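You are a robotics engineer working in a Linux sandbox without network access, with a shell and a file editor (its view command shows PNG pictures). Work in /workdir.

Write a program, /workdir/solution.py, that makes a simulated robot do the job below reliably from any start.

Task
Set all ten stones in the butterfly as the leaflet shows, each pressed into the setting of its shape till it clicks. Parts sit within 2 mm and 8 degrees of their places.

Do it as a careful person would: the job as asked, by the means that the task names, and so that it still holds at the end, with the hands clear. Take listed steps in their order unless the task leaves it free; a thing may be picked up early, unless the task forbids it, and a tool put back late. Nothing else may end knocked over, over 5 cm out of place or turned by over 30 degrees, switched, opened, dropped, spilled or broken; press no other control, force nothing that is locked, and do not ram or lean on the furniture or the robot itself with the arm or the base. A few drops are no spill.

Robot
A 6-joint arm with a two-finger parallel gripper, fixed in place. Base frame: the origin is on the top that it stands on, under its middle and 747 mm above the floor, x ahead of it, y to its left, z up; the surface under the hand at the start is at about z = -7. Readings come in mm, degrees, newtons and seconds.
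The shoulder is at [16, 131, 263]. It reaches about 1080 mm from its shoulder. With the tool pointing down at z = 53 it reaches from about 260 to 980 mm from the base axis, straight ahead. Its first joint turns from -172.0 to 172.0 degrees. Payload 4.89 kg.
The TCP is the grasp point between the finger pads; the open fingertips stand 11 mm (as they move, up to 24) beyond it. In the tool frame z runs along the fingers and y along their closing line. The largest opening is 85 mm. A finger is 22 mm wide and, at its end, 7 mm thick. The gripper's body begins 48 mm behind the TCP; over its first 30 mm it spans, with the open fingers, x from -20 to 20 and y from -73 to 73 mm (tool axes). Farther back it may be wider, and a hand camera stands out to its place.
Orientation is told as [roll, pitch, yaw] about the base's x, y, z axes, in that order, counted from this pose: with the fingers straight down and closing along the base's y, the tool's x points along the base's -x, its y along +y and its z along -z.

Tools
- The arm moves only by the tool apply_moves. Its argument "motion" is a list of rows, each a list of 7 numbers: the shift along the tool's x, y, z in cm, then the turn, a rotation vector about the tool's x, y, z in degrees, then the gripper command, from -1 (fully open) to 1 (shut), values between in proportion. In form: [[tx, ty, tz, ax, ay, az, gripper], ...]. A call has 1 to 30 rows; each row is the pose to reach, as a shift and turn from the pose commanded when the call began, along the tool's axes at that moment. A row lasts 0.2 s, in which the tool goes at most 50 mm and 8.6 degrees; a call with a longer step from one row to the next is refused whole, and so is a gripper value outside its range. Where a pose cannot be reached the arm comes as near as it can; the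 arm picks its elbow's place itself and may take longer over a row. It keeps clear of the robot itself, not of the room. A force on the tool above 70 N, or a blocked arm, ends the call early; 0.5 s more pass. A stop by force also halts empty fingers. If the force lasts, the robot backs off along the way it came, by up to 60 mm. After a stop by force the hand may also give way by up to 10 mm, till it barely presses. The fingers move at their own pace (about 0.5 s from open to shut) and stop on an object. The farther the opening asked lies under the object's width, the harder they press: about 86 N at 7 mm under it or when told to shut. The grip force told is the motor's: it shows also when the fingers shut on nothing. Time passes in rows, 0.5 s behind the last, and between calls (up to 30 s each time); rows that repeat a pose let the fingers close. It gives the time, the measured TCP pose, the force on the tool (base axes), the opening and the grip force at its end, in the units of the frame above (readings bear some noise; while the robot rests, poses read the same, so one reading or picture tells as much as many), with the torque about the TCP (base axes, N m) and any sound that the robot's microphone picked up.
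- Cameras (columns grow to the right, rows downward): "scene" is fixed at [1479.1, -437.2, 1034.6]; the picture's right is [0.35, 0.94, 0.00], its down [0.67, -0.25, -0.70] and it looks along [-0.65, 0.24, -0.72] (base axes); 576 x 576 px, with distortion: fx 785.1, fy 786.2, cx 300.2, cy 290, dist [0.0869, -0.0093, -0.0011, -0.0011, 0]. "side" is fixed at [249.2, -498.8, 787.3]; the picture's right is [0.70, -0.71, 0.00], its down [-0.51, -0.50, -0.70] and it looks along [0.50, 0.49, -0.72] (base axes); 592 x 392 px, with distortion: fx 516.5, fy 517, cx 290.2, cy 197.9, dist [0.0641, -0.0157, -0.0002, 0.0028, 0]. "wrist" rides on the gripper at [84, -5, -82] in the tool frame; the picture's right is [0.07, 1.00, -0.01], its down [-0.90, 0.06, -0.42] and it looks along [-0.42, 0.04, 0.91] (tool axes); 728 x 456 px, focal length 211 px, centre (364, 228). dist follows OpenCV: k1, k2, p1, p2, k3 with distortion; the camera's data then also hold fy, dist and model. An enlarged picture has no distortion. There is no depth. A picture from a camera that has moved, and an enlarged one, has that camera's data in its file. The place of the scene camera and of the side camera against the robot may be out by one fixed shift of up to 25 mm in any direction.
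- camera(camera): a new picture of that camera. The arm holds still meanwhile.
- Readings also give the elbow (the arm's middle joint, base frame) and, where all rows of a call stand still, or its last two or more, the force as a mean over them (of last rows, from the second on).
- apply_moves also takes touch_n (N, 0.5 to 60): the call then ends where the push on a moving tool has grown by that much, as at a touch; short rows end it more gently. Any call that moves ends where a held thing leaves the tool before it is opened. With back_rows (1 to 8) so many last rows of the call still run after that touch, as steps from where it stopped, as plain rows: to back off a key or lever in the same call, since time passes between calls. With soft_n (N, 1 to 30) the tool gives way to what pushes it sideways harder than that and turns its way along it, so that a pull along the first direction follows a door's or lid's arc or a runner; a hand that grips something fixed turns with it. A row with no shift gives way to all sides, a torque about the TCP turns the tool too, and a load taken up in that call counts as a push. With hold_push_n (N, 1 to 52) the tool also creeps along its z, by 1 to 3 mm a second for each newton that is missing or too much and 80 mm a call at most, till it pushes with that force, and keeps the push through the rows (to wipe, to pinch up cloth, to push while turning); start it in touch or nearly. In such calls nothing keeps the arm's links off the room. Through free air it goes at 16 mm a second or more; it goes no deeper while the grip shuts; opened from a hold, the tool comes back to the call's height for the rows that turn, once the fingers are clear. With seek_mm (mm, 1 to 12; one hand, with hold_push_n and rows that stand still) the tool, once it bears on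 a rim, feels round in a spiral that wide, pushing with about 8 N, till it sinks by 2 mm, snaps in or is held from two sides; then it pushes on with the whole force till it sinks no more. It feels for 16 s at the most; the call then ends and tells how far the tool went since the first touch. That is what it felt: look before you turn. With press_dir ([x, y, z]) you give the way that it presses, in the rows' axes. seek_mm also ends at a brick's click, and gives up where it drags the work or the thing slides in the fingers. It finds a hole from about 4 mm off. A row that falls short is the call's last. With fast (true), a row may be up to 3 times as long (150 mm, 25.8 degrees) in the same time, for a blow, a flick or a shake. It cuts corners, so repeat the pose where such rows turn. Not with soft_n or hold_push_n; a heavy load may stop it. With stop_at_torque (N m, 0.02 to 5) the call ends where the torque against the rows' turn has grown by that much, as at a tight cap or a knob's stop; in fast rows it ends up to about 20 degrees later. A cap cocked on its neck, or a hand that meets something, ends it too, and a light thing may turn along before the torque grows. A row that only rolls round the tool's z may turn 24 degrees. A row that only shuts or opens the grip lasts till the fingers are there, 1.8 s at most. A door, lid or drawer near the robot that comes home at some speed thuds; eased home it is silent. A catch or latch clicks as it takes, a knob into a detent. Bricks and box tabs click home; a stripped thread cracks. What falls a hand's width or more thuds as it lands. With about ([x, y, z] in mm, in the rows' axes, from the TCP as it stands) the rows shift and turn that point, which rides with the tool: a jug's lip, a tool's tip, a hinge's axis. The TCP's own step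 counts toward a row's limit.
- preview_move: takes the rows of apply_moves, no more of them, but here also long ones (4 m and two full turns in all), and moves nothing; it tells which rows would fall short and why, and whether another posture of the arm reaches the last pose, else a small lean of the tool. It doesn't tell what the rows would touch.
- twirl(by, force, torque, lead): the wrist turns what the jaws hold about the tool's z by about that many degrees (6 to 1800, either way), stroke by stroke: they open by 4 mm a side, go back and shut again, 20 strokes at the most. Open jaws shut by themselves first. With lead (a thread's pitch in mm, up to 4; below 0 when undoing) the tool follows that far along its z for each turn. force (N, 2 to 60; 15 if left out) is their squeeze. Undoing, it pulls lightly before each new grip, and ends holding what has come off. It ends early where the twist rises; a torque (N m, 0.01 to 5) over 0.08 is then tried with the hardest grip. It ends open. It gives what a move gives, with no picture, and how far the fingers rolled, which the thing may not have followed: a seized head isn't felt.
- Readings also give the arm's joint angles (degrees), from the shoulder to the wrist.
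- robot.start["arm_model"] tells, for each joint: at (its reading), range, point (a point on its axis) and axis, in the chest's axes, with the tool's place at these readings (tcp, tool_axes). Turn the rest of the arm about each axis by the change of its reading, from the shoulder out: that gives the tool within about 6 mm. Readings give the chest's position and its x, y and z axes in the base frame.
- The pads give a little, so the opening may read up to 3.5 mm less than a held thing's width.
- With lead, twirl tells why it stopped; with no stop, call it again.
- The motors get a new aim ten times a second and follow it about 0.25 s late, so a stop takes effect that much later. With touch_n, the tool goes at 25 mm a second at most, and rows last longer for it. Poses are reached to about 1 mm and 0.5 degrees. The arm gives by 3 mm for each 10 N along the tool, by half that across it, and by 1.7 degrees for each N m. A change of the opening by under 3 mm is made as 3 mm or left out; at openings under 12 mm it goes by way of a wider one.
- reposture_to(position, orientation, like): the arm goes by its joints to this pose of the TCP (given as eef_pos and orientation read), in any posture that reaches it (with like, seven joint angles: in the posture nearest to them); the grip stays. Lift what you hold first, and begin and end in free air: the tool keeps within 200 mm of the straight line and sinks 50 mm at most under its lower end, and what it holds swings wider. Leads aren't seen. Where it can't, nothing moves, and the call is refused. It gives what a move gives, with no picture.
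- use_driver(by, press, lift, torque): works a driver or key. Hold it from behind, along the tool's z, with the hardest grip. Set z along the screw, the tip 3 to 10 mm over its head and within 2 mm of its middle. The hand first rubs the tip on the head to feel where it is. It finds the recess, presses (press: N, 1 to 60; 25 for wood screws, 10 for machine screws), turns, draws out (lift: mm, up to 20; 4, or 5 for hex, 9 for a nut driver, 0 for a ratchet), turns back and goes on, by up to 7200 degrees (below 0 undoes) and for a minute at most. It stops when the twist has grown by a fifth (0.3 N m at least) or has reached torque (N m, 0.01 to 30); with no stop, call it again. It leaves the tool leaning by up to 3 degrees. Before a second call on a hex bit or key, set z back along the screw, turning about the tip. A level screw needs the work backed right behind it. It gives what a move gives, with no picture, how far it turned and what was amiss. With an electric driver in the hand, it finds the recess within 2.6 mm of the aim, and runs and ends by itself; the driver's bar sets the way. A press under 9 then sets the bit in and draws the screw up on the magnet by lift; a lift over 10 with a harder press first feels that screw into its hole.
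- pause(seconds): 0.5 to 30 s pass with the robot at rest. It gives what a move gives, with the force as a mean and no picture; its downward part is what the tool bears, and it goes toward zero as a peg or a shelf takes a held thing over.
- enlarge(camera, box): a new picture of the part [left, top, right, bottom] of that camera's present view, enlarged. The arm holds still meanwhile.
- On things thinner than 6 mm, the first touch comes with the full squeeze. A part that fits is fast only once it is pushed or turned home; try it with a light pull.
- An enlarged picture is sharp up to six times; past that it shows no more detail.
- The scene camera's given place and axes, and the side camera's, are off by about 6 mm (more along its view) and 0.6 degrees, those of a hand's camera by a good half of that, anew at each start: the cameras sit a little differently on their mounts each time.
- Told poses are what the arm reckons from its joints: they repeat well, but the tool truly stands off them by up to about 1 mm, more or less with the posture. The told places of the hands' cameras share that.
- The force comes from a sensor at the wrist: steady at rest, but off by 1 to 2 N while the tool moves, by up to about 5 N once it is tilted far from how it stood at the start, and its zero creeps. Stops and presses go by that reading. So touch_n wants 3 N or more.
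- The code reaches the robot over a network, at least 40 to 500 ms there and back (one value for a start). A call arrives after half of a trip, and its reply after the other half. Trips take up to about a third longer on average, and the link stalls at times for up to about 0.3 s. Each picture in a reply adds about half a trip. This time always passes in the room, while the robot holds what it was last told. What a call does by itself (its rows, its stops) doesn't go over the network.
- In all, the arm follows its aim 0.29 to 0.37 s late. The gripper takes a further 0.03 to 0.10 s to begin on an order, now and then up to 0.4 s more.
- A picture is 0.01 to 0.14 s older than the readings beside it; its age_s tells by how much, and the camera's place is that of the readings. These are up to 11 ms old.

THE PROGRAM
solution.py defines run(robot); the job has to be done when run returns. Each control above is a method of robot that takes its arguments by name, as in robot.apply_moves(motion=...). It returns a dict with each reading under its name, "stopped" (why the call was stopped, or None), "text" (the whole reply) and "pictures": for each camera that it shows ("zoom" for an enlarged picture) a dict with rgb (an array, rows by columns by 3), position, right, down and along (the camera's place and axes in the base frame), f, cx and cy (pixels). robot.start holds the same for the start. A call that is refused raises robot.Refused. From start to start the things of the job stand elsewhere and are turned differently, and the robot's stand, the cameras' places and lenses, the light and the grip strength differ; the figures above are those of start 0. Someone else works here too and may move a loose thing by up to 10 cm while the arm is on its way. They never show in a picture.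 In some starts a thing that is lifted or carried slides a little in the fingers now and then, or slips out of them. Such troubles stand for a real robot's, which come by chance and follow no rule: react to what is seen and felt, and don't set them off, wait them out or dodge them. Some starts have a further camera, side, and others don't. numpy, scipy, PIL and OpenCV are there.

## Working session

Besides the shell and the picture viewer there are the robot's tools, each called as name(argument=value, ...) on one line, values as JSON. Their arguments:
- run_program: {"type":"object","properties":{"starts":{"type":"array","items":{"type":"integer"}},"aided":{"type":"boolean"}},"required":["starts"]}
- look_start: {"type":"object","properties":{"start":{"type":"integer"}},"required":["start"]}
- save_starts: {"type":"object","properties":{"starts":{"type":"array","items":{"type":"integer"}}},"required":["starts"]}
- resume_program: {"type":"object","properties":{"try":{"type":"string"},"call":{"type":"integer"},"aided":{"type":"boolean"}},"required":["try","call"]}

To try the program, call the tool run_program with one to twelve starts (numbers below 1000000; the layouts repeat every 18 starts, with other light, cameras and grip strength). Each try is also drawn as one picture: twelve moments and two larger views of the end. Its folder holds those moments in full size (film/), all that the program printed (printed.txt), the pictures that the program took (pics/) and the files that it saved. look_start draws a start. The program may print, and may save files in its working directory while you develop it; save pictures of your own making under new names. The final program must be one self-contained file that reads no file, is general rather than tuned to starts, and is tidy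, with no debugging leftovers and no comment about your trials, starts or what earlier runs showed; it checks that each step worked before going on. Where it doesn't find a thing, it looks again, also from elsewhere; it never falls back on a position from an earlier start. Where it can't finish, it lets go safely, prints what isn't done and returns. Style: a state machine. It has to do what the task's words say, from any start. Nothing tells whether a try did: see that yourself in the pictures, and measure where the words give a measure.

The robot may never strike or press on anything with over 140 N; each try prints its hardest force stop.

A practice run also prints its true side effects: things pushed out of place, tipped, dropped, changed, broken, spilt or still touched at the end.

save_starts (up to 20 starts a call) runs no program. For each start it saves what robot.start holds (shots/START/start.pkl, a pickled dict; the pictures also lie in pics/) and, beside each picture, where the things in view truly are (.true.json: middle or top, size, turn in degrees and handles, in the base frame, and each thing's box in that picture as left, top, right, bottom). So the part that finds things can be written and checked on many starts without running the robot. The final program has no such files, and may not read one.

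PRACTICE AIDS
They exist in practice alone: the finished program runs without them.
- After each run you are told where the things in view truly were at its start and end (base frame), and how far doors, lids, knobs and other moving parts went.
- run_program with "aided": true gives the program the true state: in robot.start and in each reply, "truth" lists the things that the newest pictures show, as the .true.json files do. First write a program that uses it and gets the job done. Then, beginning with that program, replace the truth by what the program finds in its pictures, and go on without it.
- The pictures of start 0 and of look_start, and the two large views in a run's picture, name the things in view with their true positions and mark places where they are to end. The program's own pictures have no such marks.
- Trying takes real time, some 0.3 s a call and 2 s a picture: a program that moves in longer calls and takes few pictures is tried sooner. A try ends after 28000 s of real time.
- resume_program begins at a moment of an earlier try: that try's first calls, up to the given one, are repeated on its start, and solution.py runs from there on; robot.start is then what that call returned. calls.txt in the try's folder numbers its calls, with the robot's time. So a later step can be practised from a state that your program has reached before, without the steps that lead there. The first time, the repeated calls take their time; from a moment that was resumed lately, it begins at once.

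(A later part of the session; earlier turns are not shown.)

run_program(starts=[1,2,3,4], aided=true)

```text
start 1: the program ran to its end; ended at 554 s after 433 calls; force stops 0; side effects: none; picture: runs/019_start1/film.png
truly, at the start (base frame, mm): butterfly plaque middle [642.0, 63.0, 6.0], turned 10.0 degrees; long stone middle [766.0, -107.0, 3.0], turned -24.0 degrees; hexagon stone middle [542.0, -135.0, 3.0], turned -12.0 degrees; oval stone middle [817.0, 20.0, 3.0], turned -65.0 degrees; oval stone middle [498.0, -101.0, 3.0], turned -71.0 degrees; drop stone middle [716.0, -61.0, 3.0], turned 121.0 degrees; drop stone middle [460.0, 97.0, 3.0], turned -5.0 degrees; round stone middle [388.0, -25.0, 3.0], turned 83.0 degrees; round stone middle [508.0, -187.0, 3.0], turned -91.0 degrees; square stone middle [693.0, -120.0, 3.0], turned -117.0 degrees; square stone middle [798.0, 253.0, 3.0], turned 140.0 degrees; candle cup middle [351.0, 34.0, 17.0], turned 45.0 degrees; lab beaker middle [377.0, -139.0, 43.0], turned -97.0 degrees; toadstool figure middle [349.0, 120.0, 28.0], turned 45.0 degrees; leaflet middle [549.0, 321.0, 124.0], turned -4.0 degrees; clover figure middle [307.0, 79.0, 29.0], turned 45.0 degrees
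truly, at the end (base frame, mm): butterfly plaque middle [641.0, 64.0, 6.0], turned 10.0 degrees; long stone middle [643.0, 56.0, 19.0], turned 10.0 degrees; hexagon stone middle [636.0, 95.0, 19.0], turned 10.0 degrees; oval stone middle [679.0, 90.0, 19.0], turned 10.0 degrees; oval stone middle [597.0, 75.0, 19.0], turned -170.0 degrees; drop stone middle [680.0, 42.0, 19.0], turned 10.0 degrees; drop stone middle [612.0, 30.0, 19.0], turned 9.0 degrees; round stone middle [561.0, 97.0, 19.0], turned -14.0 degrees; round stone middle [705.0, 123.0, 19.0], turned -79.0 degrees; square stone middle [586.0, 1.0, 19.0], turned -170.0 degrees; square stone middle [715.0, 23.0, 19.0], turned 100.0 degrees; leaflet middle [549.0, 321.0, 124.0], turned -4.0 degrees; candle cup middle [351.0, 34.0, 17.0], turned 45.0 degrees; lab beaker middle [377.0, -139.0, 43.0], turned -97.0 degrees; toadstool figure middle [349.0, 120.0, 28.0], turned 45.0 degrees; clover figure middle [307.0, 79.0, 29.0], turned 45.0 degrees

start 2: the program ran to its end; ended at 556 s after 477 calls; force stops 0; side effects: none; picture: runs/019_start2/film.png
truly, at the start (base frame, mm): butterfly plaque middle [658.0, 191.0, 7.0], turned 28.0 degrees; long stone middle [473.0, 7.0, 4.0], turned -30.0 degrees; hexagon stone middle [920.0, 160.0, 4.0], turned 142.0 degrees; oval stone middle [831.0, 266.0, 4.0], turned -37.0 degrees; oval stone middle [584.0, 35.0, 4.0], turned -117.0 degrees; drop stone middle [841.0, 206.0, 4.0], turned -80.0 degrees; drop stone middle [882.0, 3.0, 4.0], turned -59.0 degrees; round stone middle [619.0, -16.0, 4.0], turned -127.0 degrees; round stone middle [545.0, 15.0, 4.0], turned 174.0 degrees; square stone middle [694.0, 30.0, 4.0], turned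 -18.0 degrees; square stone middle [811.0, -11.0, 4.0], turned -156.0 degrees; toadstool figure middle [402.0, 266.0, 30.0], turned 50.0 degrees; fish figure middle [354.0, 305.0, 27.0], turned 50.0 degrees; candle middle [293.0, 323.0, 41.0], turned 50.0 degrees; pen pot middle [317.0, 442.0, 47.0], turned 87.0 degrees; clover figure middle [364.0, 221.0, 31.0], turned 50.0 degrees
truly, at the end (base frame, mm): butterfly plaque middle [657.0, 190.0, 7.0], turned 28.0 degrees; long stone middle [661.0, 183.0, 20.0], turned 28.0 degrees; hexagon stone middle [643.0, 217.0, 20.0], turned 147.0 degrees; oval stone middle [684.0, 225.0, 20.0], turned 28.0 degrees; oval stone middle [614.0, 188.0, 20.0], turned -152.0 degrees; drop stone middle [641.0, 151.0, 20.0], turned 28.0 degrees; drop stone middle [699.0, 182.0, 20.0], turned 28.0 degrees; round stone middle [698.0, 263.0, 20.0], turned -131.0 degrees; round stone middle [574.0, 197.0, 20.0], turned 163.0 degrees; square stone middle [625.0, 116.0, 20.0], turned -62.0 degrees; square stone middle [736.0, 175.0, 20.0], turned -153.0 degrees; leaflet middle [753.0, 443.0, 139.0], turned 8.0 degrees; candle cup middle [412.0, 181.0, 19.0], turned 50.0 degrees; toadstool figure middle [402.0, 266.0, 30.0], turned 50.0 degrees; candle cup middle [375.0, 136.0, 19.0], turned 50.0 degrees; clover figure middle [364.0, 221.0, 31.0], turned 50.0 degrees
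carry: the hand was stopped on its way

start 3: the program ran to its end; ended at 584 s after 421 calls; force stops 0; side effects: none; picture: runs/019_start3/film.png
truly, at the start (base frame, mm): butterfly plaque middle [-17.0, 646.0, 1.0], turned -1.0 degrees; long stone middle [148.0, 457.0, -2.0], turned 36.0 degrees; hexagon stone middle [73.0, 779.0, -2.0], turned -124.0 degrees; oval stone middle [14.0, 766.0, -2.0], turned 46.0 degrees; oval stone middle [83.0, 418.0, -2.0], turned 170.0 degrees; drop stone middle [8.0, 910.0, -2.0], turned -54.0 degrees; drop stone middle [28.0, 435.0, -2.0], turned -154.0 degrees; round stone middle [82.0, 864.0, -2.0], turned 15.0 degrees; round stone middle [15.0, 516.0, -2.0], turned -137.0 degrees; square stone middle [122.0, 741.0, -2.0], turned 22.0 degrees; square stone middle [-18.0, 873.0, -2.0], turned 86.0 degrees; candle middle [-196.0, 350.0, 36.0], turned 86.0 degrees; fish figure middle [-133.0, 372.0, 22.0], turned 86.0 degrees; candle middle [-201.0, 281.0, 36.0], turned 86.0 degrees; star figure middle [-137.0, 311.0, 27.0], turned 86.0 degrees; toadstool figure middle [-68.0, 368.0, 25.0], turned 86.0 degrees
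truly, at the end (base frame, mm): butterfly plaque middle [-17.0, 645.0, 1.0], turned -1.0 degrees; long stone middle [-17.0, 638.0, 13.0], turned -1.0 degrees; hexagon stone middle [-16.0, 676.0, 13.0], turned -121.0 degrees; oval stone middle [-55.0, 664.0, 13.0], turned 179.0 degrees; oval stone middle [23.0, 662.0, 13.0], turned 178.0 degrees; drop stone middle [15.0, 618.0, 13.0], turned -1.0 degrees; drop stone middle [-49.0, 619.0, 13.0], turned -1.0 degrees; round stone middle [54.0, 688.0, 13.0], turned -113.0 degrees; round stone middle [-85.0, 691.0, 13.0], turned -114.0 degrees; square stone middle [-79.0, 597.0, 13.0], turned 179.0 degrees; square stone middle [44.0, 594.0, 13.0], turned 89.0 degrees; toadstool figure middle [-68.0, 368.0, 25.0], turned 86.0 degrees; fish figure middle [-133.0, 372.0, 22.0], turned 86.0 degrees; candle cup middle [-7.0, 302.0, 13.0], turned 86.0 degrees; leaflet middle [-237.0, 779.0, 121.0], turned 87.0 degrees; clover figure middle [-72.0, 307.0, 26.0], turned 86.0 degrees

start 4: the program ran to its end; ended at 492 s after 449 calls; force stops 0; side effects: none; picture: runs/019_start4/film.png
truly, at the start (base frame, mm): butterfly plaque middle [666.0, 141.0, 1.0], turned -12.0 degrees; long stone middle [414.0, -35.0, -2.0], turned 141.0 degrees; hexagon stone middle [924.0, -49.0, -2.0], turned -162.0 degrees; oval stone middle [846.0, 186.0, -2.0], turned -147.0 degrees; oval stone middle [732.0, -79.0, -2.0], turned -88.0 degrees; drop stone middle [678.0, -66.0, -2.0], turned -150.0 degrees; drop stone middle [616.0, 7.0, -2.0], turned -30.0 degrees; round stone middle [420.0, 312.0, -2.0], turned -168.0 degrees; round stone middle [491.0, 215.0, -2.0], turned -10.0 degrees; square stone middle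 [522.0, -5.0, -2.0], turned 45.0 degrees; square stone middle [875.0, 87.0, -2.0], turned 5.0 degrees; lab beaker middle [422.0, 96.0, 38.0], turned 70.0 degrees; toadstool figure middle [320.0, 116.0, 26.0], turned -1.0 degrees
truly, at the end (base frame, mm): butterfly plaque middle [666.0, 141.0, 1.0], turned -12.0 degrees; long stone middle [664.0, 133.0, 15.0], turned 168.0 degrees; hexagon stone middle [673.0, 175.0, 15.0], turned -133.0 degrees; oval stone middle [627.0, 170.0, 15.0], turned -12.0 degrees; oval stone middle [714.0, 152.0, 15.0], turned 168.0 degrees; drop stone middle [696.0, 104.0, 15.0], turned -12.0 degrees; drop stone middle [624.0, 119.0, 15.0], turned -12.0 degrees; round stone middle [753.0, 174.0, 15.0], turned 33.0 degrees; round stone middle [600.0, 207.0, 15.0], turned 12.0 degrees; square stone middle [723.0, 72.0, 15.0], turned 168.0 degrees; square stone middle [586.0, 101.0, 15.0], turned -13.0 degrees; leaflet middle [701.0, 387.0, 128.0], turned -10.0 degrees; lab beaker middle [422.0, 96.0, 38.0], turned 70.0 degrees; toadstool figure middle [320.0, 116.0, 26.0], turned -1.0 degrees
```

```bash
cd /workdir; for s in 1 2 3 4; do echo == $s; grep -E '!!|END|blobs|table' runs/019_start$s/dev.txt | cut -c1-400; grep -c seek runs/019_start$s/dev.txt; grep -E 'snap' runs/019_start$s/dev.txt | sed -E "s/.*hold_push_n': ([0-9]+).*/\1/" | tr '\n' ' '; echo; grep -E 'fit #' runs/019_start$s/dev.txt | sed -E 's/.*sharp ([0-9.]+).*/\1/' | sort | head -8 | tr '\n' ' '; echo;  grep -E 'plaque #' runs/019_start$s/dev.txt | sed -E 's/.*share ([0-9.]+).*/\1/' | sort | head -8 | tr '\n' ' '; echo; done; grep -B12 -A25 '!!' runs/019_start2/dev.txt | cut -c1-260
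```

```text
== 1
  table -4.17 mount [1.59, -2.61, -1.76, 0.05, 0.53, 0.19]
  blobs [('long', [766.0, -106.0], 18.2), ('oval', [498.0, -101.0], 17.6), ('oval', [815.0, 19.0], 17.6), ('drop', [461.0, 94.0], 15.8), ('hexagon', [542.0, -135.0], 15.5), ('square', [693.0, -120.0], 15.3), ('drop', [719.0, -58.0], 15.1), ('square', [799.0, 251.0], 11.9), ('round', [389.0, -25.0], 9.8), ('round', [510.0, -184.0], 8.0), ('hexagon', [573.0, 278.0], 1.1)] 4527
END real=467
0
15 15 15 15 15 15 15 15 15 15 
1.91 1.95 2.00 2.01 2.11 2.12 2.16 2.17 
0.99 0.99 0.99 0.99 1.00 1.00 1.00 1.00 
== 2
  table -2.62 mount [-2.34, 1.23, 9.44, 0.05, -0.03, -0.11]
  blobs [('oval', [583.0, 34.0], 17.7), ('oval', [828.0, 265.0], 17.7), ('drop', [838.0, 205.0], 16.8), ('long', [475.0, 10.0], 16.5), ('square', [694.0, 30.0], 15.8), ('square', [809.0, -10.0], 12.8), ('hexagon', [916.0, 158.0], 12.1), ('round', [546.0, 16.0], 11.7), ('round', [617.0, -15.0], 10.5), ('drop', [875.0, 2.0], 10.1)] 4823
  !! carry Trouble('the hand was stopped on its way')
  blobs [('drop', [767.0, 186.0], 16.5), ('square', [694.0, 30.0], 15.7), ('square', [809.0, -10.0], 13.3), ('round', [545.0, 16.0], 11.7), ('round', [618.0, -15.0], 10.4), ('drop', [875.0, 2.0], 10.0)] 4757
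END real=442
1
5 5 15 15 20 5 5 5 15 5 
1.86 1.91 2.01 2.09 2.17 2.18 2.19 2.19 
0.98 0.99 0.99 0.99 0.99 0.99 0.99 1.00 
== 3
  table -9.61 mount [1.3, 0.49, -5.53, -0.0, 0.57, 0.05]
  blobs [('drop', [27.0, 438.0], 18.7), ('hexagon', [73.0, 779.0], 18.4), ('oval', [15.0, 766.0], 17.6), ('round', [15.0, 515.0], 17.2), ('round', [81.0, 861.0], 16.5), ('square', [122.0, 740.0], 16.4), ('oval', [83.0, 420.0], 16.3), ('long', [148.0, 457.0], 14.8), ('square', [-17.0, 869.0], 13.8), ('drop', [6.0, 902.0], 11.4)] 5317
END real=477
0
15 5 5 15 15 5 15 5 5 5 
1.64 1.71 1.74 1.81 1.85 1.87 1.89 1.89 
0.91 0.91 0.93 0.93 0.95 0.99 0.99 0.99 
== 4
  table -10.74 mount [0.33, 0.87, 4.52, -0.1, -0.25, 0.07]
  blobs [('oval', [843.0, 184.0], 18.0), ('round', [491.0, 216.0], 18.0), ('square', [874.0, 87.0], 16.9), ('drop', [615.0, 6.0], 15.7), ('square', [522.0, -5.0], 14.7), ('oval', [732.0, -76.0], 14.4), ('long', [415.0, -32.0], 12.6), ('drop', [676.0, -62.0], 12.5), ('round', [423.0, 311.0], 9.5), ('hexagon', [923.0, -49.0], 7.1)] 5494
END real=429
0
15 25 15 15 15 15 15 15 15 15 
1.85 1.87 1.90 1.91 1.96 1.99 2.01 2.02 
0.97 0.97 0.98 0.98 0.98 0.98 0.99 0.99 
RELEASE #228 t=275 real=214 oval [682.5, 225.0, 42.0] 26.1 21.1
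  grip 28.1 27.6 clear 45 swing -18
LOCATE #230 t=277 real=216 drop [682.7, 224.9, 61.2] 26.1 28.0
  overlap 0.99 merit 0.85
  fit #233 [840.0, 205.8, 6.5] yaw -80.0 tilt 0.0 sharp 2.68 d [0.0, 0.0, -0.0] -0.0 TRUE [841.0, 206.0, 4.0] -80.0 tilt 0
GRASP #233 t=280 real=218 drop [884.1, 220.7, 106.6] 26.1 28.0
  fit #237 [840.3, 205.6, 6.5] yaw -80.1 tilt 0.0 sharp 2.35 d [-0.3, -0.2, 0.0] -0.1 TRUE [841.0, 206.0, 4.0] -80.0 tilt 0
  fit #240 [840.4, 205.6, 6.5] yaw -80.7 tilt 0.0 sharp 2.60 d [-0.4, -0.2, 0.0] -0.6 TRUE [841.0, 206.0, 4.0] -80.0 tilt 0
  grip 0.0 19.2 clear 32 swing -4
  fit #242 [840.3, 205.4, 6.7] yaw -80.7 tilt 0.0 sharp 2.54 d [-0.2, -0.4, -0.2] -0.7 TRUE [841.0, 206.0, 4.0] -80.0 tilt 0
CARRY #242 t=289 real=224 drop [835.3, 204.9, 26.8] 9.9 19.2
    #244 {} [736.7, 175.0, 62.1] [0.7, 0.0, -0.3] 0.0 stopped in row 9: the held thing left the tool; the commanded pose is now the measured one
  !! carry Trouble('the hand was stopped on its way')
RECOVER #244 t=293 real=227 drop [736.7, 175.0, 62.1] 65.4 0.0
  plaque #247 [657.0, 190.1, 13.4] yaw 27.7 S 0.970 share 0.99 TRUE [658.0, 191.0, 7.0] 28.0 tilt 0
SURVEY #247 t=295 real=229 drop [736.7, 175.1, 62.1] 65.4 0.0
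  blobs [('drop', [767.0, 186.0], 16.5), ('square', [694.0, 30.0], 15.7), ('square', [809.0, -10.0], 13.3), ('round', [545.0, 16.0], 11.7), ('round', [618.0, -15.0], 10.4), ('drop', [875.0, 2.0], 10.0)] 4757
LOCATE #307 t=356 real=279 drop [793.9, 126.9, 349.9] -81.0 0.0
  overlap 0.96 merit 0.87
  fit #310 [767.1, 189.1, 22.0] yaw -15.8 tilt 0.0 sharp 2.72 d [-0.2, 0.1, -0.0] -1.8 TRUE [768.0, 189.0, 18.0] -16.0 tilt 0
GRASP #310 t=362 real=281 drop [769.0, 136.6, 107.6] -81.0 28.8
  fit #314 [767.6, 189.6, 22.0] yaw -16.1 tilt 0.0 sharp 2.31 d [0.7, 0.4, -0.0] -0.3 TRUE [768.0, 189.0, 18.0] -16.0 tilt 0
  fit #317 [767.6, 190.0, 22.0] yaw -16.1 tilt 0.0 sharp 2.32 d [1.0, 0.3, -0.0] -0.3 TRUE [768.0, 189.0, 18.0] -16.0 tilt 0
  grip 0.0 19.2 clear 10 swing 110
  fit #319 [767.5, 189.6, 21.6] yaw -15.4 tilt 0.0 sharp 2.41 d [0.6, 0.3, 0.5] 0.3 TRUE [768.0, 189.0, 18.0] -16.0 tilt 0
CARRY #319 t=371 real=288 drop [766.4, 184.4, 42.0] -105.7 19.2
  plaque #323 [656.6, 190.6, 13.0] yaw 27.7 S 0.970 share 1.00 TRUE [658.0, 191.0, 7.0] 28.0 tilt 0
ALIGN #323 t=375 real=292 drop [643.2, 146.4, 61.2] -62.5 19.2
  fit #324 [640.7, 151.1, 40.8] yaw 27.7 tilt 0.0 sharp 2.41 d [0.0, 0.3, 0.0] 0.1 TRUE [642.0, 150.0, 37.0] 28.0 tilt 0
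  plaque #327 [656.3, 190.7, 13.1] yaw 27.7 S 0.970 share 0.99 TRUE [658.0, 191.0, 7.0] 28.0 tilt 0
  fit #328 [639.9, 151.0, 28.6] yaw 27.6 tilt 0.0 sharp 2.22 d [-0.0, -0.1, -0.0] -0.0 TRUE [641.0, 150.0, 25.0] 28.0 tilt 0
PRESS #328 t=378 real=296 drop [642.4, 146.4, 49.0] -62.7 19.2
    #329 {'hold_push_n': 5} [642.5, 146.8, 45.2] [-0.5, 0.3, 5.7] 19.2 
    #330 {'hold_push_n': 20, 'seek_mm': 3} [642.0, 146.7, 44.1] [0.1, 0.1, 2.3] 19.2 the tool went since the first touch: [-0.5, 0.2, -1.0] | heard: snap | stopped in row 7: it sank and bears again, or is held from two sides; the commanded pose is now the meas
    #331 {'hold_push_n': 1} [642.0, 146.7, 44.1] [-0.6, 0.1, 3.7] 19.2 
RELEASE #331 t=385 real=303 drop [642.0, 146.7, 44.1] -62.7 19.2
  grip 26.2 25.6 clear 45 swing 64
LOCATE #333 t=388 real=305 drop [642.1, 146.9, 60.8] -62.7 26.0
```

View /workdir/runs/019_start2/film.png

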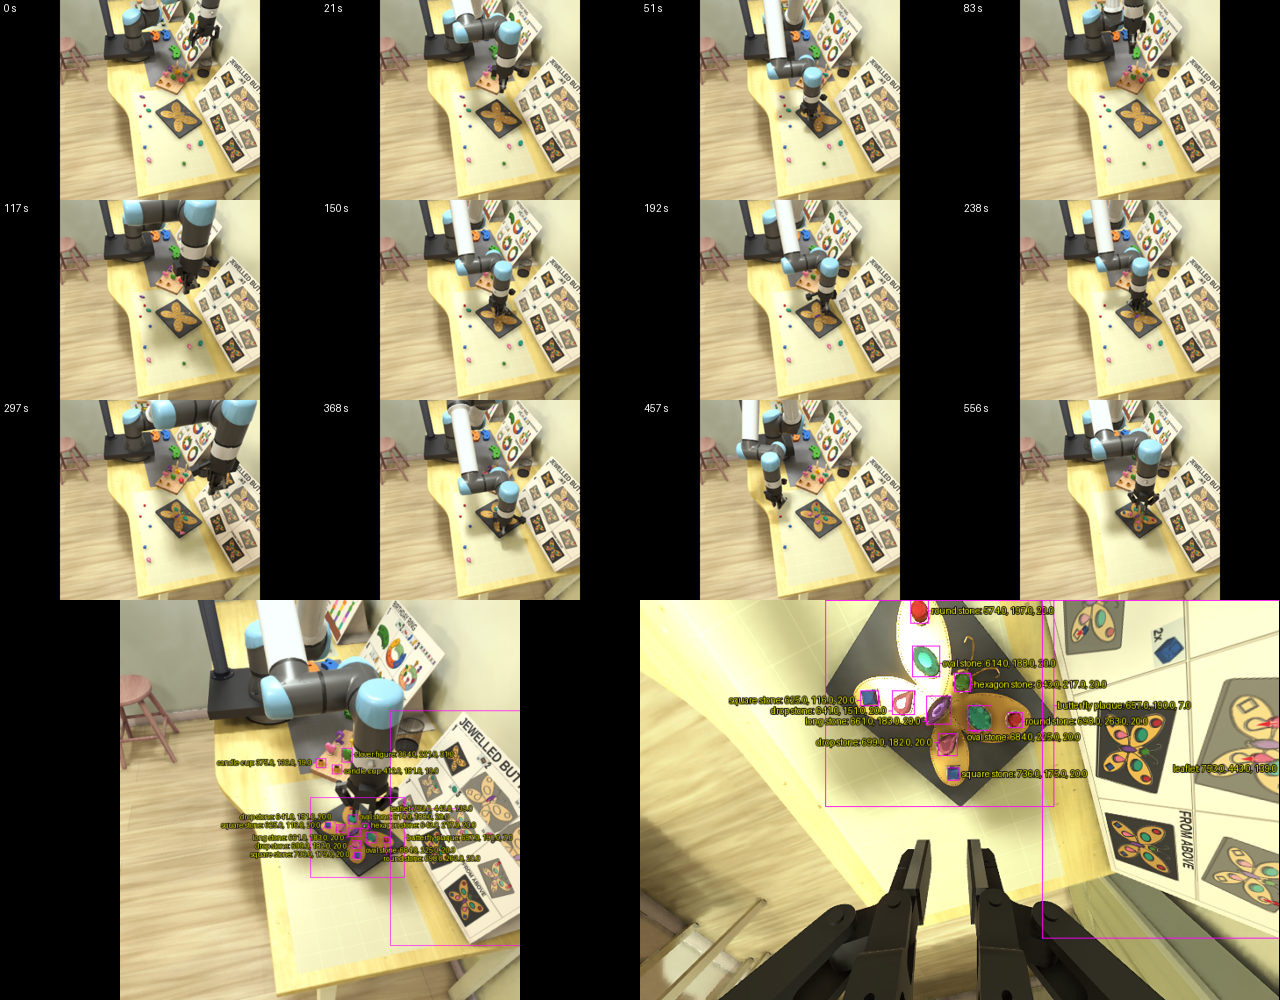

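run_program(starts=[5,6,7,8,9,10,11,12], aided=true)

```text
start 5: the program ran to its end; ended at 908 s after 659 calls; force stops 0; side effects: none; picture: runs/020_start5/film.png
truly, at the start (base frame, mm): butterfly plaque middle [689.0, -28.0, 9.0], turned 167.0 degrees; long stone middle [608.0, -208.0, 5.0], turned -163.0 degrees; hexagon stone middle [474.0, -76.0, 5.0], turned 8.0 degrees; oval stone middle [845.0, -239.0, 5.0], turned 143.0 degrees; oval stone middle [576.0, 80.0, 5.0], turned 88.0 degrees; drop stone middle [513.0, -88.0, 5.0], turned -24.0 degrees; drop stone middle [718.0, -219.0, 5.0], turned 28.0 degrees; round stone middle [537.0, -121.0, 5.0], turned -100.0 degrees; round stone middle [451.0, 113.0, 5.0], turned -75.0 degrees; square stone middle [478.0, -141.0, 5.0], turned -52.0 degrees; square stone middle [954.0, 148.0, 5.0], turned 132.0 degrees; toadstool figure middle [404.0, 72.0, 31.0], turned 17.0 degrees; candle cup middle [367.0, -4.0, 20.0], turned 17.0 degrees; clover figure middle [349.0, 55.0, 31.0], turned 17.0 degrees; candle cup middle [311.0, -21.0, 20.0], turned 17.0 degrees; heart figure middle [293.0, 38.0, 30.0], turned 17.0 degrees
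truly, at the end (base frame, mm): butterfly plaque middle [689.0, -28.0, 9.0], turned 167.0 degrees; long stone middle [691.0, -20.0, 21.0], turned 167.0 degrees; hexagon stone middle [682.0, -58.0, 21.0], turned -13.0 degrees; oval stone middle [845.0, -239.0, 5.0], turned 143.0 degrees; oval stone middle [576.0, 80.0, 5.0], turned 88.0 degrees; drop stone middle [513.0, -88.0, 5.0], turned -24.0 degrees; drop stone middle [718.0, -219.0, 5.0], turned 28.0 degrees; round stone middle [537.0, -121.0, 5.0], turned -100.0 degrees; round stone middle [451.0, 113.0, 5.0], turned -75.0 degrees; square stone middle [478.0, -141.0, 5.0], turned -52.0 degrees; square stone middle [954.0, 148.0, 5.0], turned 132.0 degrees; leaflet middle [660.0, 259.0, 127.0], turned 4.0 degrees; toadstool figure middle [404.0, 72.0, 31.0], turned 17.0 degrees; fish figure middle [386.0, 131.0, 28.0], turned 17.0 degrees; clover figure middle [349.0, 55.0, 31.0], turned 17.0 degrees; candle cup middle [367.0, -4.0, 20.0], turned 17.0 degrees
grasp: the hand was stopped on its way
grasp: the hand was stopped on its way
grasp: the hand was stopped on its way
grasp: the hand was stopped on its way
grasp: the hand was stopped on its way
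grasp: the hand was stopped on its way
grasp: the hand was stopped on its way
grasp: the hand was stopped on its way
Not done: the oval stone at (-41, 19).
Not done: the oval stone at (41, 19).
Not done: the drop stone at (-34, -28).
Not done: the drop stone at (34, -28).
Not done: the round stone at (-73, 47).
Not done: the round stone at (73, 47).
Not done: the square stone at (-65, -52).
Not done: the square stone at (65, -52).

start 6: the program ran to its end; ended at 349 s after 275 calls; force stops 0; side effects: bf long0 is still touched; picture: runs/020_start6/film.png
truly, at the start (base frame, mm): butterfly plaque middle [670.0, 75.0, 8.0], turned 14.0 degrees; long stone middle [457.0, 206.0, 4.0], turned -54.0 degrees; hexagon stone middle [563.0, -62.0, 4.0], turned -99.0 degrees; oval stone middle [452.0, 137.0, 4.0], turned 11.0 degrees; oval stone middle [429.0, -11.0, 4.0], turned 72.0 degrees; drop stone middle [845.0, -84.0, 4.0], turned -12.0 degrees; drop stone middle [857.0, -6.0, 4.0], turned -161.0 degrees; round stone middle [864.0, 145.0, 4.0], turned -52.0 degrees; round stone middle [878.0, 50.0, 4.0], turned 130.0 degrees; square stone middle [944.0, -2.0, 4.0], turned 23.0 degrees; square stone middle [401.0, -97.0, 4.0], turned -124.0 degrees; toadstool figure middle [364.0, 105.0, 31.0], turned 7.0 degrees; fish figure middle [355.0, 172.0, 28.0], turned 7.0 degrees; clover figure middle [301.0, 97.0, 32.0], turned 7.0 degrees; leaflet middle [639.0, 384.0, 136.0], turned -1.0 degrees; candle cup middle [310.0, 31.0, 19.0], turned 7.0 degrees
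truly, at the end (base frame, mm): butterfly plaque middle [667.0, 78.0, 8.0], turned 14.0 degrees; long stone middle [669.0, 70.0, 180.0], turned 14.0 degrees; hexagon stone middle [563.0, -62.0, 4.0], turned -99.0 degrees; oval stone middle [452.0, 137.0, 4.0], turned 11.0 degrees; oval stone middle [429.0, -11.0, 4.0], turned 72.0 degrees; drop stone middle [845.0, -84.0, 4.0], turned -12.0 degrees; drop stone middle [857.0, -6.0, 4.0], turned -161.0 degrees; round stone middle [864.0, 145.0, 4.0], turned -52.0 degrees; round stone middle [878.0, 50.0, 4.0], turned 130.0 degrees; square stone middle [944.0, -2.0, 4.0], turned 23.0 degrees; square stone middle [401.0, -97.0, 4.0], turned -124.0 degrees; leaflet middle [639.0, 384.0, 136.0], turned -1.0 degrees; toadstool figure middle [364.0, 105.0, 31.0], turned 7.0 degrees; fish figure middle [355.0, 172.0, 28.0], turned 7.0 degrees; clover figure middle [301.0, 97.0, 32.0], turned 7.0 degrees; candle cup middle [310.0, 31.0, 19.0], turned 7.0 degrees
press: the stone did not click home
press: the stone did not click home
press: the stone did not click home
press: the stone did not click home
press: the stone did not click home
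press: the stone did not click home
press: the stone did not click home
press: the stone did not click home
Not done: the long stone at (0, -8).
Not done: the hexagon stone at (0, 32).
Not done: the oval stone at (-41, 19).
Not done: the oval stone at (41, 19).
Not done: the drop stone at (-34, -28).
Not done: the drop stone at (34, -28).
Not done: the round stone at (-73, 47).
Not done: the round stone at (73, 47).
Not done: the square stone at (-65, -52).
Not done: the square stone at (65, -52).

start 7: the program ran to its end; ended at 308 s after 250 calls; force stops 0; side effects: bf long0 is still touched; picture: runs/020_start7/film.png
truly, at the start (base frame, mm): butterfly plaque middle [649.0, 143.0, 3.0], turned 175.0 degrees; long stone middle [543.0, -3.0, 0.0], turned 123.0 degrees; hexagon stone middle [687.0, 0.0, 0.0], turned 120.0 degrees; oval stone middle [470.0, 55.0, 0.0], turned -98.0 degrees; oval stone middle [809.0, 89.0, 0.0], turned 82.0 degrees; drop stone middle [358.0, 22.0, 0.0], turned 17.0 degrees; drop stone middle [581.0, -75.0, 0.0], turned -10.0 degrees; round stone middle [873.0, 77.0, 0.0], turned 61.0 degrees; round stone middle [343.0, 173.0, 0.0], turned -173.0 degrees; square stone middle [798.0, -60.0, 0.0], turned 37.0 degrees; square stone middle [448.0, -21.0, 0.0], turned 21.0 degrees; resin bottle middle [308.0, -109.0, 43.0], turned 96.0 degrees
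truly, at the end (base frame, mm): butterfly plaque middle [652.0, 137.0, 3.0], turned 174.0 degrees; long stone middle [653.0, 146.0, 180.0], turned 175.0 degrees; hexagon stone middle [687.0, 0.0, 0.0], turned 120.0 degrees; oval stone middle [470.0, 55.0, 0.0], turned -98.0 degrees; oval stone middle [809.0, 89.0, 0.0], turned 82.0 degrees; drop stone middle [358.0, 22.0, 0.0], turned 17.0 degrees; drop stone middle [581.0, -75.0, 0.0], turned -10.0 degrees; round stone middle [873.0, 77.0, 0.0], turned 61.0 degrees; round stone middle [343.0, 173.0, 0.0], turned -173.0 degrees; square stone middle [798.0, -60.0, 0.0], turned 37.0 degrees; square stone middle [448.0, -21.0, 0.0], turned 21.0 degrees; leaflet middle [557.0, 387.0, 117.0], turned -5.0 degrees; toadstool figure middle [272.0, 146.0, 26.0], turned -4.0 degrees; fish figure middle [276.0, 209.0, 23.0], turned -4.0 degrees; candle middle [254.0, 271.0, 37.0], turned -4.0 degrees
press: the stone did not click home
press: the stone did not click home
press: the stone did not click home
press: the stone did not click home
press: the stone did not click home
press: the stone did not click home
press: the stone did not click home
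press: the stone did not click home
Not done: the long stone at (0, -8).
Not done: the hexagon stone at (0, 32).
Not done: the oval stone at (-41, 19).
Not done: the oval stone at (41, 19).
Not done: the drop stone at (-34, -28).
Not done: the drop stone at (34, -28).
Not done: the round stone at (-73, 47).
Not done: the round stone at (73, 47).
Not done: the square stone at (-65, -52).
Not done: the square stone at (65, -52).

start 8: the program ran to its end; ended at 608 s after 456 calls; force stops 0; side effects: none; picture: runs/020_start8/film.png
truly, at the start (base frame, mm): butterfly plaque middle [650.0, 94.0, 4.0], turned 8.0 degrees; long stone middle [610.0, -119.0, 1.0], turned -11.0 degrees; hexagon stone middle [868.0, 30.0, 1.0], turned 20.0 degrees; oval stone middle [439.0, -61.0, 1.0], turned 32.0 degrees; oval stone middle [859.0, -42.0, 1.0], turned 100.0 degrees; drop stone middle [634.0, -72.0, 1.0], turned -58.0 degrees; drop stone middle [480.0, 92.0, 1.0], turned -140.0 degrees; round stone middle [783.0, -49.0, 1.0], turned -112.0 degrees; round stone middle [896.0, 3.0, 1.0], turned 160.0 degrees; square stone middle [806.0, 43.0, 1.0], turned -2.0 degrees; square stone middle [575.0, -60.0, 1.0], turned 84.0 degrees; resin bottle middle [300.0, -176.0, 44.0], turned -12.0 degrees
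truly, at the end (base frame, mm): butterfly plaque middle [650.0, 94.0, 4.0], turned 8.0 degrees; long stone middle [651.0, 86.0, 18.0], turned 8.0 degrees; hexagon stone middle [645.0, 127.0, 18.0], turned 128.0 degrees; oval stone middle [689.0, 119.0, 18.0], turned 8.0 degrees; oval stone middle [605.0, 108.0, 18.0], turned 8.0 degrees; drop stone middle [688.0, 71.0, 18.0], turned 8.0 degrees; drop stone middle [619.0, 61.0, 18.0], turned 8.0 degrees; round stone middle [569.0, 132.0, 18.0], turned -106.0 degrees; round stone middle [717.0, 152.0, 18.0], turned 144.0 degrees; square stone middle [591.0, 32.0, 18.0], turned 8.0 degrees; square stone middle [723.0, 50.0, 18.0], turned -82.0 degrees; leaflet middle [717.0, 329.0, 120.0], turned 0.0 degrees; lab beaker middle [389.0, 263.0, 41.0], turned -152.0 degrees
grasp: the square stone is not where it was

start 9: the program ran to its end; ended at 1162 s after 939 calls; force stops 0; side effects: none; picture: runs/020_start9/film.png
truly, at the start (base frame, mm): butterfly plaque middle [632.0, 137.0, 11.0], turned 10.0 degrees; long stone middle [887.0, 69.0, 7.0], turned 65.0 degrees; hexagon stone middle [816.0, -39.0, 7.0], turned -81.0 degrees; oval stone middle [699.0, -57.0, 7.0], turned -172.0 degrees; oval stone middle [905.0, 251.0, 7.0], turned -125.0 degrees; drop stone middle [456.0, -80.0, 7.0], turned 127.0 degrees; drop stone middle [637.0, -27.0, 7.0], turned 40.0 degrees; round stone middle [383.0, -112.0, 7.0], turned 157.0 degrees; round stone middle [789.0, -7.0, 7.0], turned -99.0 degrees; square stone middle [494.0, 89.0, 7.0], turned 18.0 degrees; square stone middle [380.0, 56.0, 7.0], turned 61.0 degrees; resin bottle middle [391.0, 187.0, 50.0], turned -16.0 degrees; leaflet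 middle [693.0, 404.0, 127.0], turned 8.0 degrees; candle middle [261.0, 290.0, 47.0], turned 2.0 degrees; fish figure middle [290.0, 228.0, 32.0], turned 2.0 degrees; toadstool figure middle [293.0, 161.0, 35.0], turned 2.0 degrees
truly, at the end (base frame, mm): butterfly plaque middle [636.0, 135.0, 11.0], turned 9.0 degrees; long stone middle [637.0, 126.0, 25.0], turned 9.0 degrees; hexagon stone middle [630.0, 168.0, 25.0], turned -112.0 degrees; oval stone middle [589.0, 147.0, 25.0], turned -171.0 degrees; oval stone middle [676.0, 162.0, 25.0], turned -171.0 degrees; drop stone middle [677.0, 111.0, 25.0], turned 9.0 degrees; drop stone middle [605.0, 99.0, 25.0], turned 9.0 degrees; round stone middle [705.0, 197.0, 25.0], turned 166.0 degrees; round stone middle [551.0, 171.0, 25.0], turned -104.0 degrees; square stone middle [576.0, 68.0, 25.0], turned -81.0 degrees; square stone middle [714.0, 91.0, 25.0], turned 9.0 degrees; leaflet middle [693.0, 404.0, 127.0], turned 8.0 degrees; resin bottle middle [391.0, 187.0, 50.0], turned -16.0 degrees
truly, parts that move: light switch rocker turns from -7 (shut) to 7 (open) degrees: 7 at the start, 7 to 7 on the way, 7 at the end
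carry: the hand was stopped on its way
grasp: the hand was stopped on its way
grasp: the hand was stopped on its way
grasp: the hand was stopped on its way
grasp: the hand was stopped on its way
grasp: the hand was stopped on its way
grasp: the hand was stopped on its way

start 10: the program ran to its end; ended at 1033 s after 577 calls; force stops 0; side effects: none; picture: runs/020_start10/film.png
truly, at the start (base frame, mm): butterfly plaque middle [606.0, 108.0, 8.0], turned -20.0 degrees; long stone middle [808.0, -96.0, 4.0], turned -28.0 degrees; hexagon stone middle [798.0, -25.0, 4.0], turned 76.0 degrees; oval stone middle [343.0, -95.0, 4.0], turned -40.0 degrees; oval stone middle [818.0, -153.0, 4.0], turned -8.0 degrees; drop stone middle [705.0, -51.0, 4.0], turned -44.0 degrees; drop stone middle [454.0, -183.0, 4.0], turned 149.0 degrees; round stone middle [513.0, -118.0, 4.0], turned 173.0 degrees; round stone middle [410.0, -42.0, 4.0], turned 2.0 degrees; square stone middle [372.0, 47.0, 4.0], turned -166.0 degrees; square stone middle [905.0, 29.0, 4.0], turned -93.0 degrees; toadstool figure middle [301.0, 56.0, 30.0], turned 1.0 degrees; lab beaker middle [319.0, -260.0, 44.0], turned 35.0 degrees; fish figure middle [299.0, 120.0, 27.0], turned 1.0 degrees; candle cup middle [242.0, -9.0, 19.0], turned 1.0 degrees; clover figure middle [241.0, 55.0, 31.0], turned 1.0 degrees
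truly, at the end (base frame, mm): butterfly plaque middle [706.0, 116.0, 8.0], turned -24.0 degrees; long stone middle [703.0, 108.0, 22.0], turned -24.0 degrees; hexagon stone middle [720.0, 147.0, 22.0], turned 159.0 degrees; oval stone middle [754.0, 117.0, 22.0], turned -24.0 degrees; oval stone middle [674.0, 152.0, 22.0], turned 157.0 degrees; drop stone middle [661.0, 103.0, 22.0], turned -24.0 degrees; drop stone middle [727.0, 74.0, 22.0], turned -23.0 degrees; round stone middle [655.0, 193.0, 22.0], turned 158.0 degrees; round stone middle [798.0, 130.0, 22.0], turned 0.0 degrees; square stone middle [748.0, 37.0, 22.0], turned 156.0 degrees; square stone middle [620.0, 92.0, 22.0], turned 156.0 degrees; leaflet middle [687.0, 340.0, 122.0], turned -9.0 degrees; resin bottle middle [385.0, 236.0, 47.0], turned 74.0 degrees
feel_height: the plaque is not where it was
carry: the hand was stopped on its way
press: the stone did not click home
press: the stone did not click home
press: the stone did not click home

start 11: the program ran to its end; ended at 550 s after 439 calls; force stops 0; side effects: bf drop0 is still touched; picture: runs/020_start11/film.png
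truly, at the start (base frame, mm): butterfly plaque middle [714.0, -6.0, 7.0], turned -3.0 degrees; long stone middle [898.0, -29.0, 4.0], turned -94.0 degrees; hexagon stone middle [748.0, -139.0, 4.0], turned -83.0 degrees; oval stone middle [548.0, -99.0, 4.0], turned -114.0 degrees; oval stone middle [816.0, -149.0, 4.0], turned 8.0 degrees; drop stone middle [693.0, -175.0, 4.0], turned -48.0 degrees; drop stone middle [781.0, 115.0, 4.0], turned 176.0 degrees; round stone middle [913.0, -168.0, 4.0], turned -82.0 degrees; round stone middle [895.0, 24.0, 4.0], turned -78.0 degrees; square stone middle [663.0, -135.0, 4.0], turned -4.0 degrees; square stone middle [496.0, -136.0, 4.0], turned 16.0 degrees; resin bottle middle [382.0, -82.0, 47.0], turned 152.0 degrees; candle cup middle [279.0, 21.0, 20.0], turned -14.0 degrees; lab beaker middle [447.0, 31.0, 44.0], turned -5.0 degrees; candle cup middle [218.0, 36.0, 20.0], turned -14.0 degrees; toadstool figure middle [356.0, 70.0, 32.0], turned -14.0 degrees
truly, at the end (base frame, mm): butterfly plaque middle [716.0, -2.0, 7.0], turned -3.0 degrees; long stone middle [716.0, -10.0, 19.0], turned 177.0 degrees; hexagon stone middle [718.0, 28.0, 19.0], turned -64.0 degrees; oval stone middle [756.0, 14.0, 19.0], turned 178.0 degrees; oval stone middle [679.0, 17.0, 19.0], turned -3.0 degrees; drop stone middle [747.0, -30.0, 179.0], turned -2.0 degrees; drop stone middle [683.0, -27.0, 19.0], turned -3.0 degrees; round stone middle [913.0, -168.0, 4.0], turned -82.0 degrees; round stone middle [895.0, 24.0, 4.0], turned -78.0 degrees; square stone middle [663.0, -135.0, 4.0], turned -4.0 degrees; square stone middle [496.0, -136.0, 4.0], turned 16.0 degrees; leaflet middle [711.0, 271.0, 123.0], turned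 4.0 degrees; lab beaker middle [447.0, 31.0, 44.0], turned -5.0 degrees; resin bottle middle [382.0, -82.0, 47.0], turned 152.0 degrees; toadstool figure middle [356.0, 70.0, 32.0], turned -14.0 degrees; fish figure middle [372.0, 135.0, 29.0], turned -14.0 degrees
press: the stone did not click home
press: the stone did not click home
press: the stone did not click home
press: the stone did not click home
press: the stone did not click home
press: the stone did not click home
press: the stone did not click home
press: the stone did not click home
Not done: the drop stone at (34, -28).
Not done: the round stone at (-73, 47).
Not done: the round stone at (73, 47).
Not done: the square stone at (-65, -52).
Not done: the square stone at (65, -52).

start 12: the program ran to its end; ended at 621 s after 527 calls; force stops 0; side effects: none; picture: runs/020_start12/film.png
truly, at the start (base frame, mm): butterfly plaque middle [619.0, 82.0, 8.0], turned 16.0 degrees; long stone middle [810.0, 187.0, 5.0], turned 1.0 degrees; hexagon stone middle [747.0, -19.0, 5.0], turned 103.0 degrees; oval stone middle [451.0, 164.0, 5.0], turned -172.0 degrees; oval stone middle [459.0, -7.0, 5.0], turned 85.0 degrees; drop stone middle [476.0, -109.0, 5.0], turned 2.0 degrees; drop stone middle [816.0, 31.0, 5.0], turned -78.0 degrees; round stone middle [565.0, -103.0, 5.0], turned -86.0 degrees; round stone middle [388.0, 176.0, 5.0], turned 22.0 degrees; square stone middle [423.0, 111.0, 5.0], turned 122.0 degrees; square stone middle [874.0, 30.0, 5.0], turned 126.0 degrees; toadstool figure middle [332.0, 80.0, 31.0], turned 6.0 degrees; fish figure middle [326.0, 143.0, 29.0], turned 6.0 degrees; clover figure middle [273.0, 74.0, 32.0], turned 6.0 degrees;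 candle cup middle [280.0, 11.0, 20.0], turned 6.0 degrees; candle middle [294.0, 200.0, 43.0], turned 6.0 degrees
truly, at the end (base frame, mm): butterfly plaque middle [686.0, 149.0, 8.0], turned 13.0 degrees; long stone middle [688.0, 141.0, 21.0], turned 13.0 degrees; hexagon stone middle [679.0, 178.0, 21.0], turned 132.0 degrees; oval stone middle [644.0, 157.0, 21.0], turned -166.0 degrees; oval stone middle [720.0, 175.0, 21.0], turned 13.0 degrees; drop stone middle [724.0, 130.0, 21.0], turned 13.0 degrees; drop stone middle [661.0, 115.0, 21.0], turned 13.0 degrees; round stone middle [744.0, 209.0, 21.0], turned -78.0 degrees; round stone middle [608.0, 176.0, 21.0], turned 11.0 degrees; square stone middle [759.0, 114.0, 21.0], turned 103.0 degrees; square stone middle [637.0, 85.0, 21.0], turned 103.0 degrees; leaflet middle [600.0, 385.0, 134.0], turned 0.0 degrees
feel_height: the plaque is not where it was
grasp: the fingers missed the stone
recover: the hand was stopped on its way
```

```bash
cd /workdir && echo == 5; grep -m1 -B8 '!!' runs/020_start5/dev.txt | cut -c1-230; echo == 6;  grep -m1 -B20 '!!' runs/020_start6/dev.txt | cut -c1-200; echo == 7;  grep -m1 -B12 '!!' runs/020_start7/dev.txt | cut -c1-200; echo == 11;  grep -m1 -B20 '!!' runs/020_start11/dev.txt | cut -c1-200
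```

```text
== 5
RELEASE #151 t=215 real=198 hexagon [682.3, -59.1, 44.0] -73.4 15.2
  grip 22.2 22.0 clear 45 swing 56
LOCATE #153 t=218 real=199 oval [682.3, -59.0, 62.7] -73.4 22.0
  overlap 0.98 merit 0.99
  fit #156 [576.3, 79.1, 8.0] yaw 88.5 tilt 0.0 sharp 2.40 d [0.0, -0.1, -0.0] 0.5 TRUE [576.0, 80.0, 5.0] 88.0 tilt 0
GRASP #156 t=221 real=201 oval [585.7, 33.8, 109.0] -73.4 31.2
  fit #160 [576.2, 80.0, 8.0] yaw 88.4 tilt 0.0 sharp 2.53 d [-0.8, 0.1, 0.0] -0.1 TRUE [576.0, 80.0, 5.0] 88.0 tilt 0
    #161 {'touch_n': 5} [576.6, 79.2, 30.5] [-0.4, -0.9, 0.9] 31.2 stopped in row 5: the force on the tool changed by as much as was asked; the commanded pose now lies on the row's line, as far along as the tool got
  !! grasp Trouble('the hand was stopped on its way')
== 6
CARRY #110 t=154 real=146 long [456.6, 206.4, 26.1] -143.6 16.4
  plaque #114 [668.7, 75.8, 13.5] yaw 13.9 S 1.086 share 1.00 TRUE [670.0, 75.0, 8.0] 14.0 tilt 0
ALIGN #114 t=160 real=151 long [670.5, 68.0, 60.7] -76.1 16.4
  fit #115 [671.0, 67.8, 40.7] yaw -166.0 tilt 0.4 sharp 2.39 d [0.1, 0.1, 0.1] -0.1 TRUE [672.0, 67.0, 39.0] 14.0 tilt 0
  plaque #118 [668.8, 75.9, 13.3] yaw 13.9 S 1.086 share 0.98 TRUE [670.0, 75.0, 8.0] 14.0 tilt 0
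  fit #119 [671.1, 67.9, 31.1] yaw -166.0 tilt 0.4 sharp 2.33 d [-0.2, -0.1, -0.1] 0.0 TRUE [672.0, 67.0, 29.0] 14.0 tilt 0
  plaque #122 [668.7, 75.9, 13.3] yaw 13.9 S 1.086 share 0.98 TRUE [670.0, 75.0, 8.0] 14.0 tilt 0
  fit #123 [671.0, 67.9, 32.1] yaw -166.1 tilt 0.4 sharp 2.32 d [0.1, 0.0, 0.1] -0.1 TRUE [672.0, 67.0, 30.0] 14.0 tilt 0
  plaque #126 [668.8, 75.8, 13.3] yaw 13.9 S 1.086 share 0.98 TRUE [670.0, 75.0, 8.0] 14.0 tilt 0
  fit #127 [670.5, 67.1, 31.1] yaw -166.1 tilt 0.4 sharp 2.29 d [-0.1, -0.0, -0.1] -0.0 TRUE [671.0, 66.0, 29.0] 14.0 tilt 0
  plaque #130 [668.8, 75.8, 13.3] yaw 13.9 S 1.086 share 0.98 TRUE [670.0, 75.0, 8.0] 14.0 tilt 0
  fit #131 [670.5, 67.1, 31.1] yaw -166.1 tilt 0.4 sharp 2.29 d [-0.0, 0.0, -0.0] -0.0 TRUE [671.0, 66.0, 29.0] 14.0 tilt 0
  plaque #134 [668.8, 75.8, 13.2] yaw 13.9 S 1.086 share 0.98 TRUE [670.0, 75.0, 8.0] 14.0 tilt 0
PRESS #134 t=174 real=168 long [670.7, 68.0, 50.6] -76.0 16.4
    #135 {'hold_push_n': 5} [671.2, 67.9, 44.5] [-0.7, 0.6, 5.4] 16.4 
    #136 {'hold_push_n': 15} [671.4, 68.0, 44.4] [-2.1, -0.5, 14.5] 16.4 
    #137 {'hold_push_n': 25} [671.4, 68.0, 44.3] [-6.1, -0.3, 26.3] 16.4 
    #138 {'hold_push_n': 38} [671.4, 67.9, 42.5] [-10.6, -0.2, 38.5] 16.4 
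    #139 {'hold_push_n': 50} [671.4, 67.8, 42.4] [-14.5, -0.6, 50.8] 16.4 
    #140 {'hold_push_n': 1} [671.1, 68.1, 42.6] [0.7, -0.3, 0.8] 16.4 
  !! press Trouble('the stone did not click home')
== 7
  plaque #116 [649.4, 143.9, 9.7] yaw 174.6 S 1.071 share 1.00 TRUE [649.0, 143.0, 3.0] 175.0 tilt 0
ALIGN #116 t=148 real=150 long [650.0, 151.6, 56.5] 84.3 16.0
  fit #117 [650.1, 152.5, 36.6] yaw 174.2 tilt 0.4 sharp 2.37 d [-0.1, 0.0, -0.1] -0.1 TRUE [650.0, 152.0, 34.0] 174.0 tilt 0
  plaque #120 [649.4, 143.6, 9.5] yaw 174.6 S 1.071 share 1.00 TRUE [649.0, 143.0, 3.0] 175.0 tilt 0
  fit #121 [650.2, 152.4, 26.7] yaw 174.9 tilt 0.4 sharp 2.26 d [0.2, 0.1, 0.2] 0.3 TRUE [650.0, 152.0, 25.0] 175.0 tilt 0
PRESS #121 t=151 real=154 long [650.3, 151.7, 46.8] 84.6 16.0
    #122 {'hold_push_n': 5} [650.5, 151.4, 40.9] [-0.7, 0.3, 5.7] 16.0 
    #123 {'hold_push_n': 15} [650.7, 151.4, 40.8] [-5.3, -0.7, 15.6] 16.0 
    #124 {'hold_push_n': 25} [651.2, 151.7, 40.6] [-7.0, -0.6, 25.2] 16.0 
    #125 {'hold_push_n': 38} [651.9, 151.8, 38.8] [-8.5, 0.2, 37.5] 16.0 
    #126 {'hold_push_n': 50} [652.9, 151.6, 38.5] [-9.1, 0.4, 48.1] 16.0 
    #127 {'hold_push_n': 1} [651.4, 151.4, 38.8] [2.3, 1.6, 1.7] 16.0 
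  !! press Trouble('the stone did not click home')
== 11
  overlap 0.98 merit 0.83
  fit #249 [692.6, -175.2, 5.1] yaw -48.0 tilt 0.0 sharp 2.20 d [-0.0, -0.0, 0.0] -0.0 TRUE [693.0, -175.0, 4.0] -48.0 tilt 0
GRASP #249 t=341 real=300 drop [688.2, -221.5, 106.0] -93.5 29.1
  fit #253 [692.5, -175.2, 5.1] yaw -48.5 tilt 0.0 sharp 2.22 d [-0.1, -0.1, 0.0] -0.5 TRUE [693.0, -175.0, 4.0] -48.0 tilt 0
  fit #256 [692.6, -175.2, 5.1] yaw -47.9 tilt 0.0 sharp 2.48 d [-0.1, -0.0, -0.0] 0.1 TRUE [693.0, -175.0, 4.0] -48.0 tilt 0
  grip 0.0 18.9 clear 45 swing 111
  fit #258 [692.7, -175.2, 5.0] yaw -48.0 tilt 0.0 sharp 2.11 d [0.1, 0.0, 0.0] 0.1 TRUE [693.0, -175.0, 4.0] -48.0 tilt 0
CARRY #258 t=350 real=308 drop [689.2, -178.4, 25.0] -138.2 18.9
  plaque #262 [714.8, -7.2, 11.3] yaw 356.3 S 0.950 share 1.00 TRUE [715.0, -7.0, 7.0] -4.0 tilt 0
ALIGN #262 t=355 real=312 drop [744.8, -40.0, 59.1] -94.1 18.9
  fit #263 [745.0, -35.6, 39.3] yaw -3.3 tilt 0.6 sharp 2.22 d [-0.2, 0.2, -0.2] 0.5 TRUE [746.0, -35.0, 38.0] -4.0 tilt 1
  plaque #266 [715.1, -7.0, 11.2] yaw 356.3 S 0.950 share 0.98 TRUE [715.0, -7.0, 7.0] -4.0 tilt 0
  fit #267 [745.5, -35.5, 26.9] yaw -4.1 tilt 0.6 sharp 2.21 d [0.1, 0.4, 0.1] -0.3 TRUE [746.0, -36.0, 25.0] -4.0 tilt 1
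PRESS #267 t=359 real=319 drop [744.8, -39.9, 46.8] -94.6 18.9
    #268 {'hold_push_n': 5} [745.7, -40.2, 41.6] [-1.8, 0.0, 4.9] 18.9 
    #269 {'hold_push_n': 15} [746.3, -40.4, 41.5] [-2.5, 1.7, 15.3] 18.9 
    #270 {'hold_push_n': 25} [747.3, -41.1, 41.2] [-3.8, 1.9, 25.3] 18.9 
    #271 {'hold_push_n': 38} [748.7, -41.5, 39.7] [-5.8, 2.7, 38.5] 18.9 
    #272 {'hold_push_n': 50} [748.9, -41.6, 39.7] [-6.7, 2.1, 49.8] 18.9 
    #273 {'hold_push_n': 1} [746.3, -40.4, 39.9] [1.3, -1.1, 2.2] 18.9 
  !! press Trouble('the stone did not click home')
```

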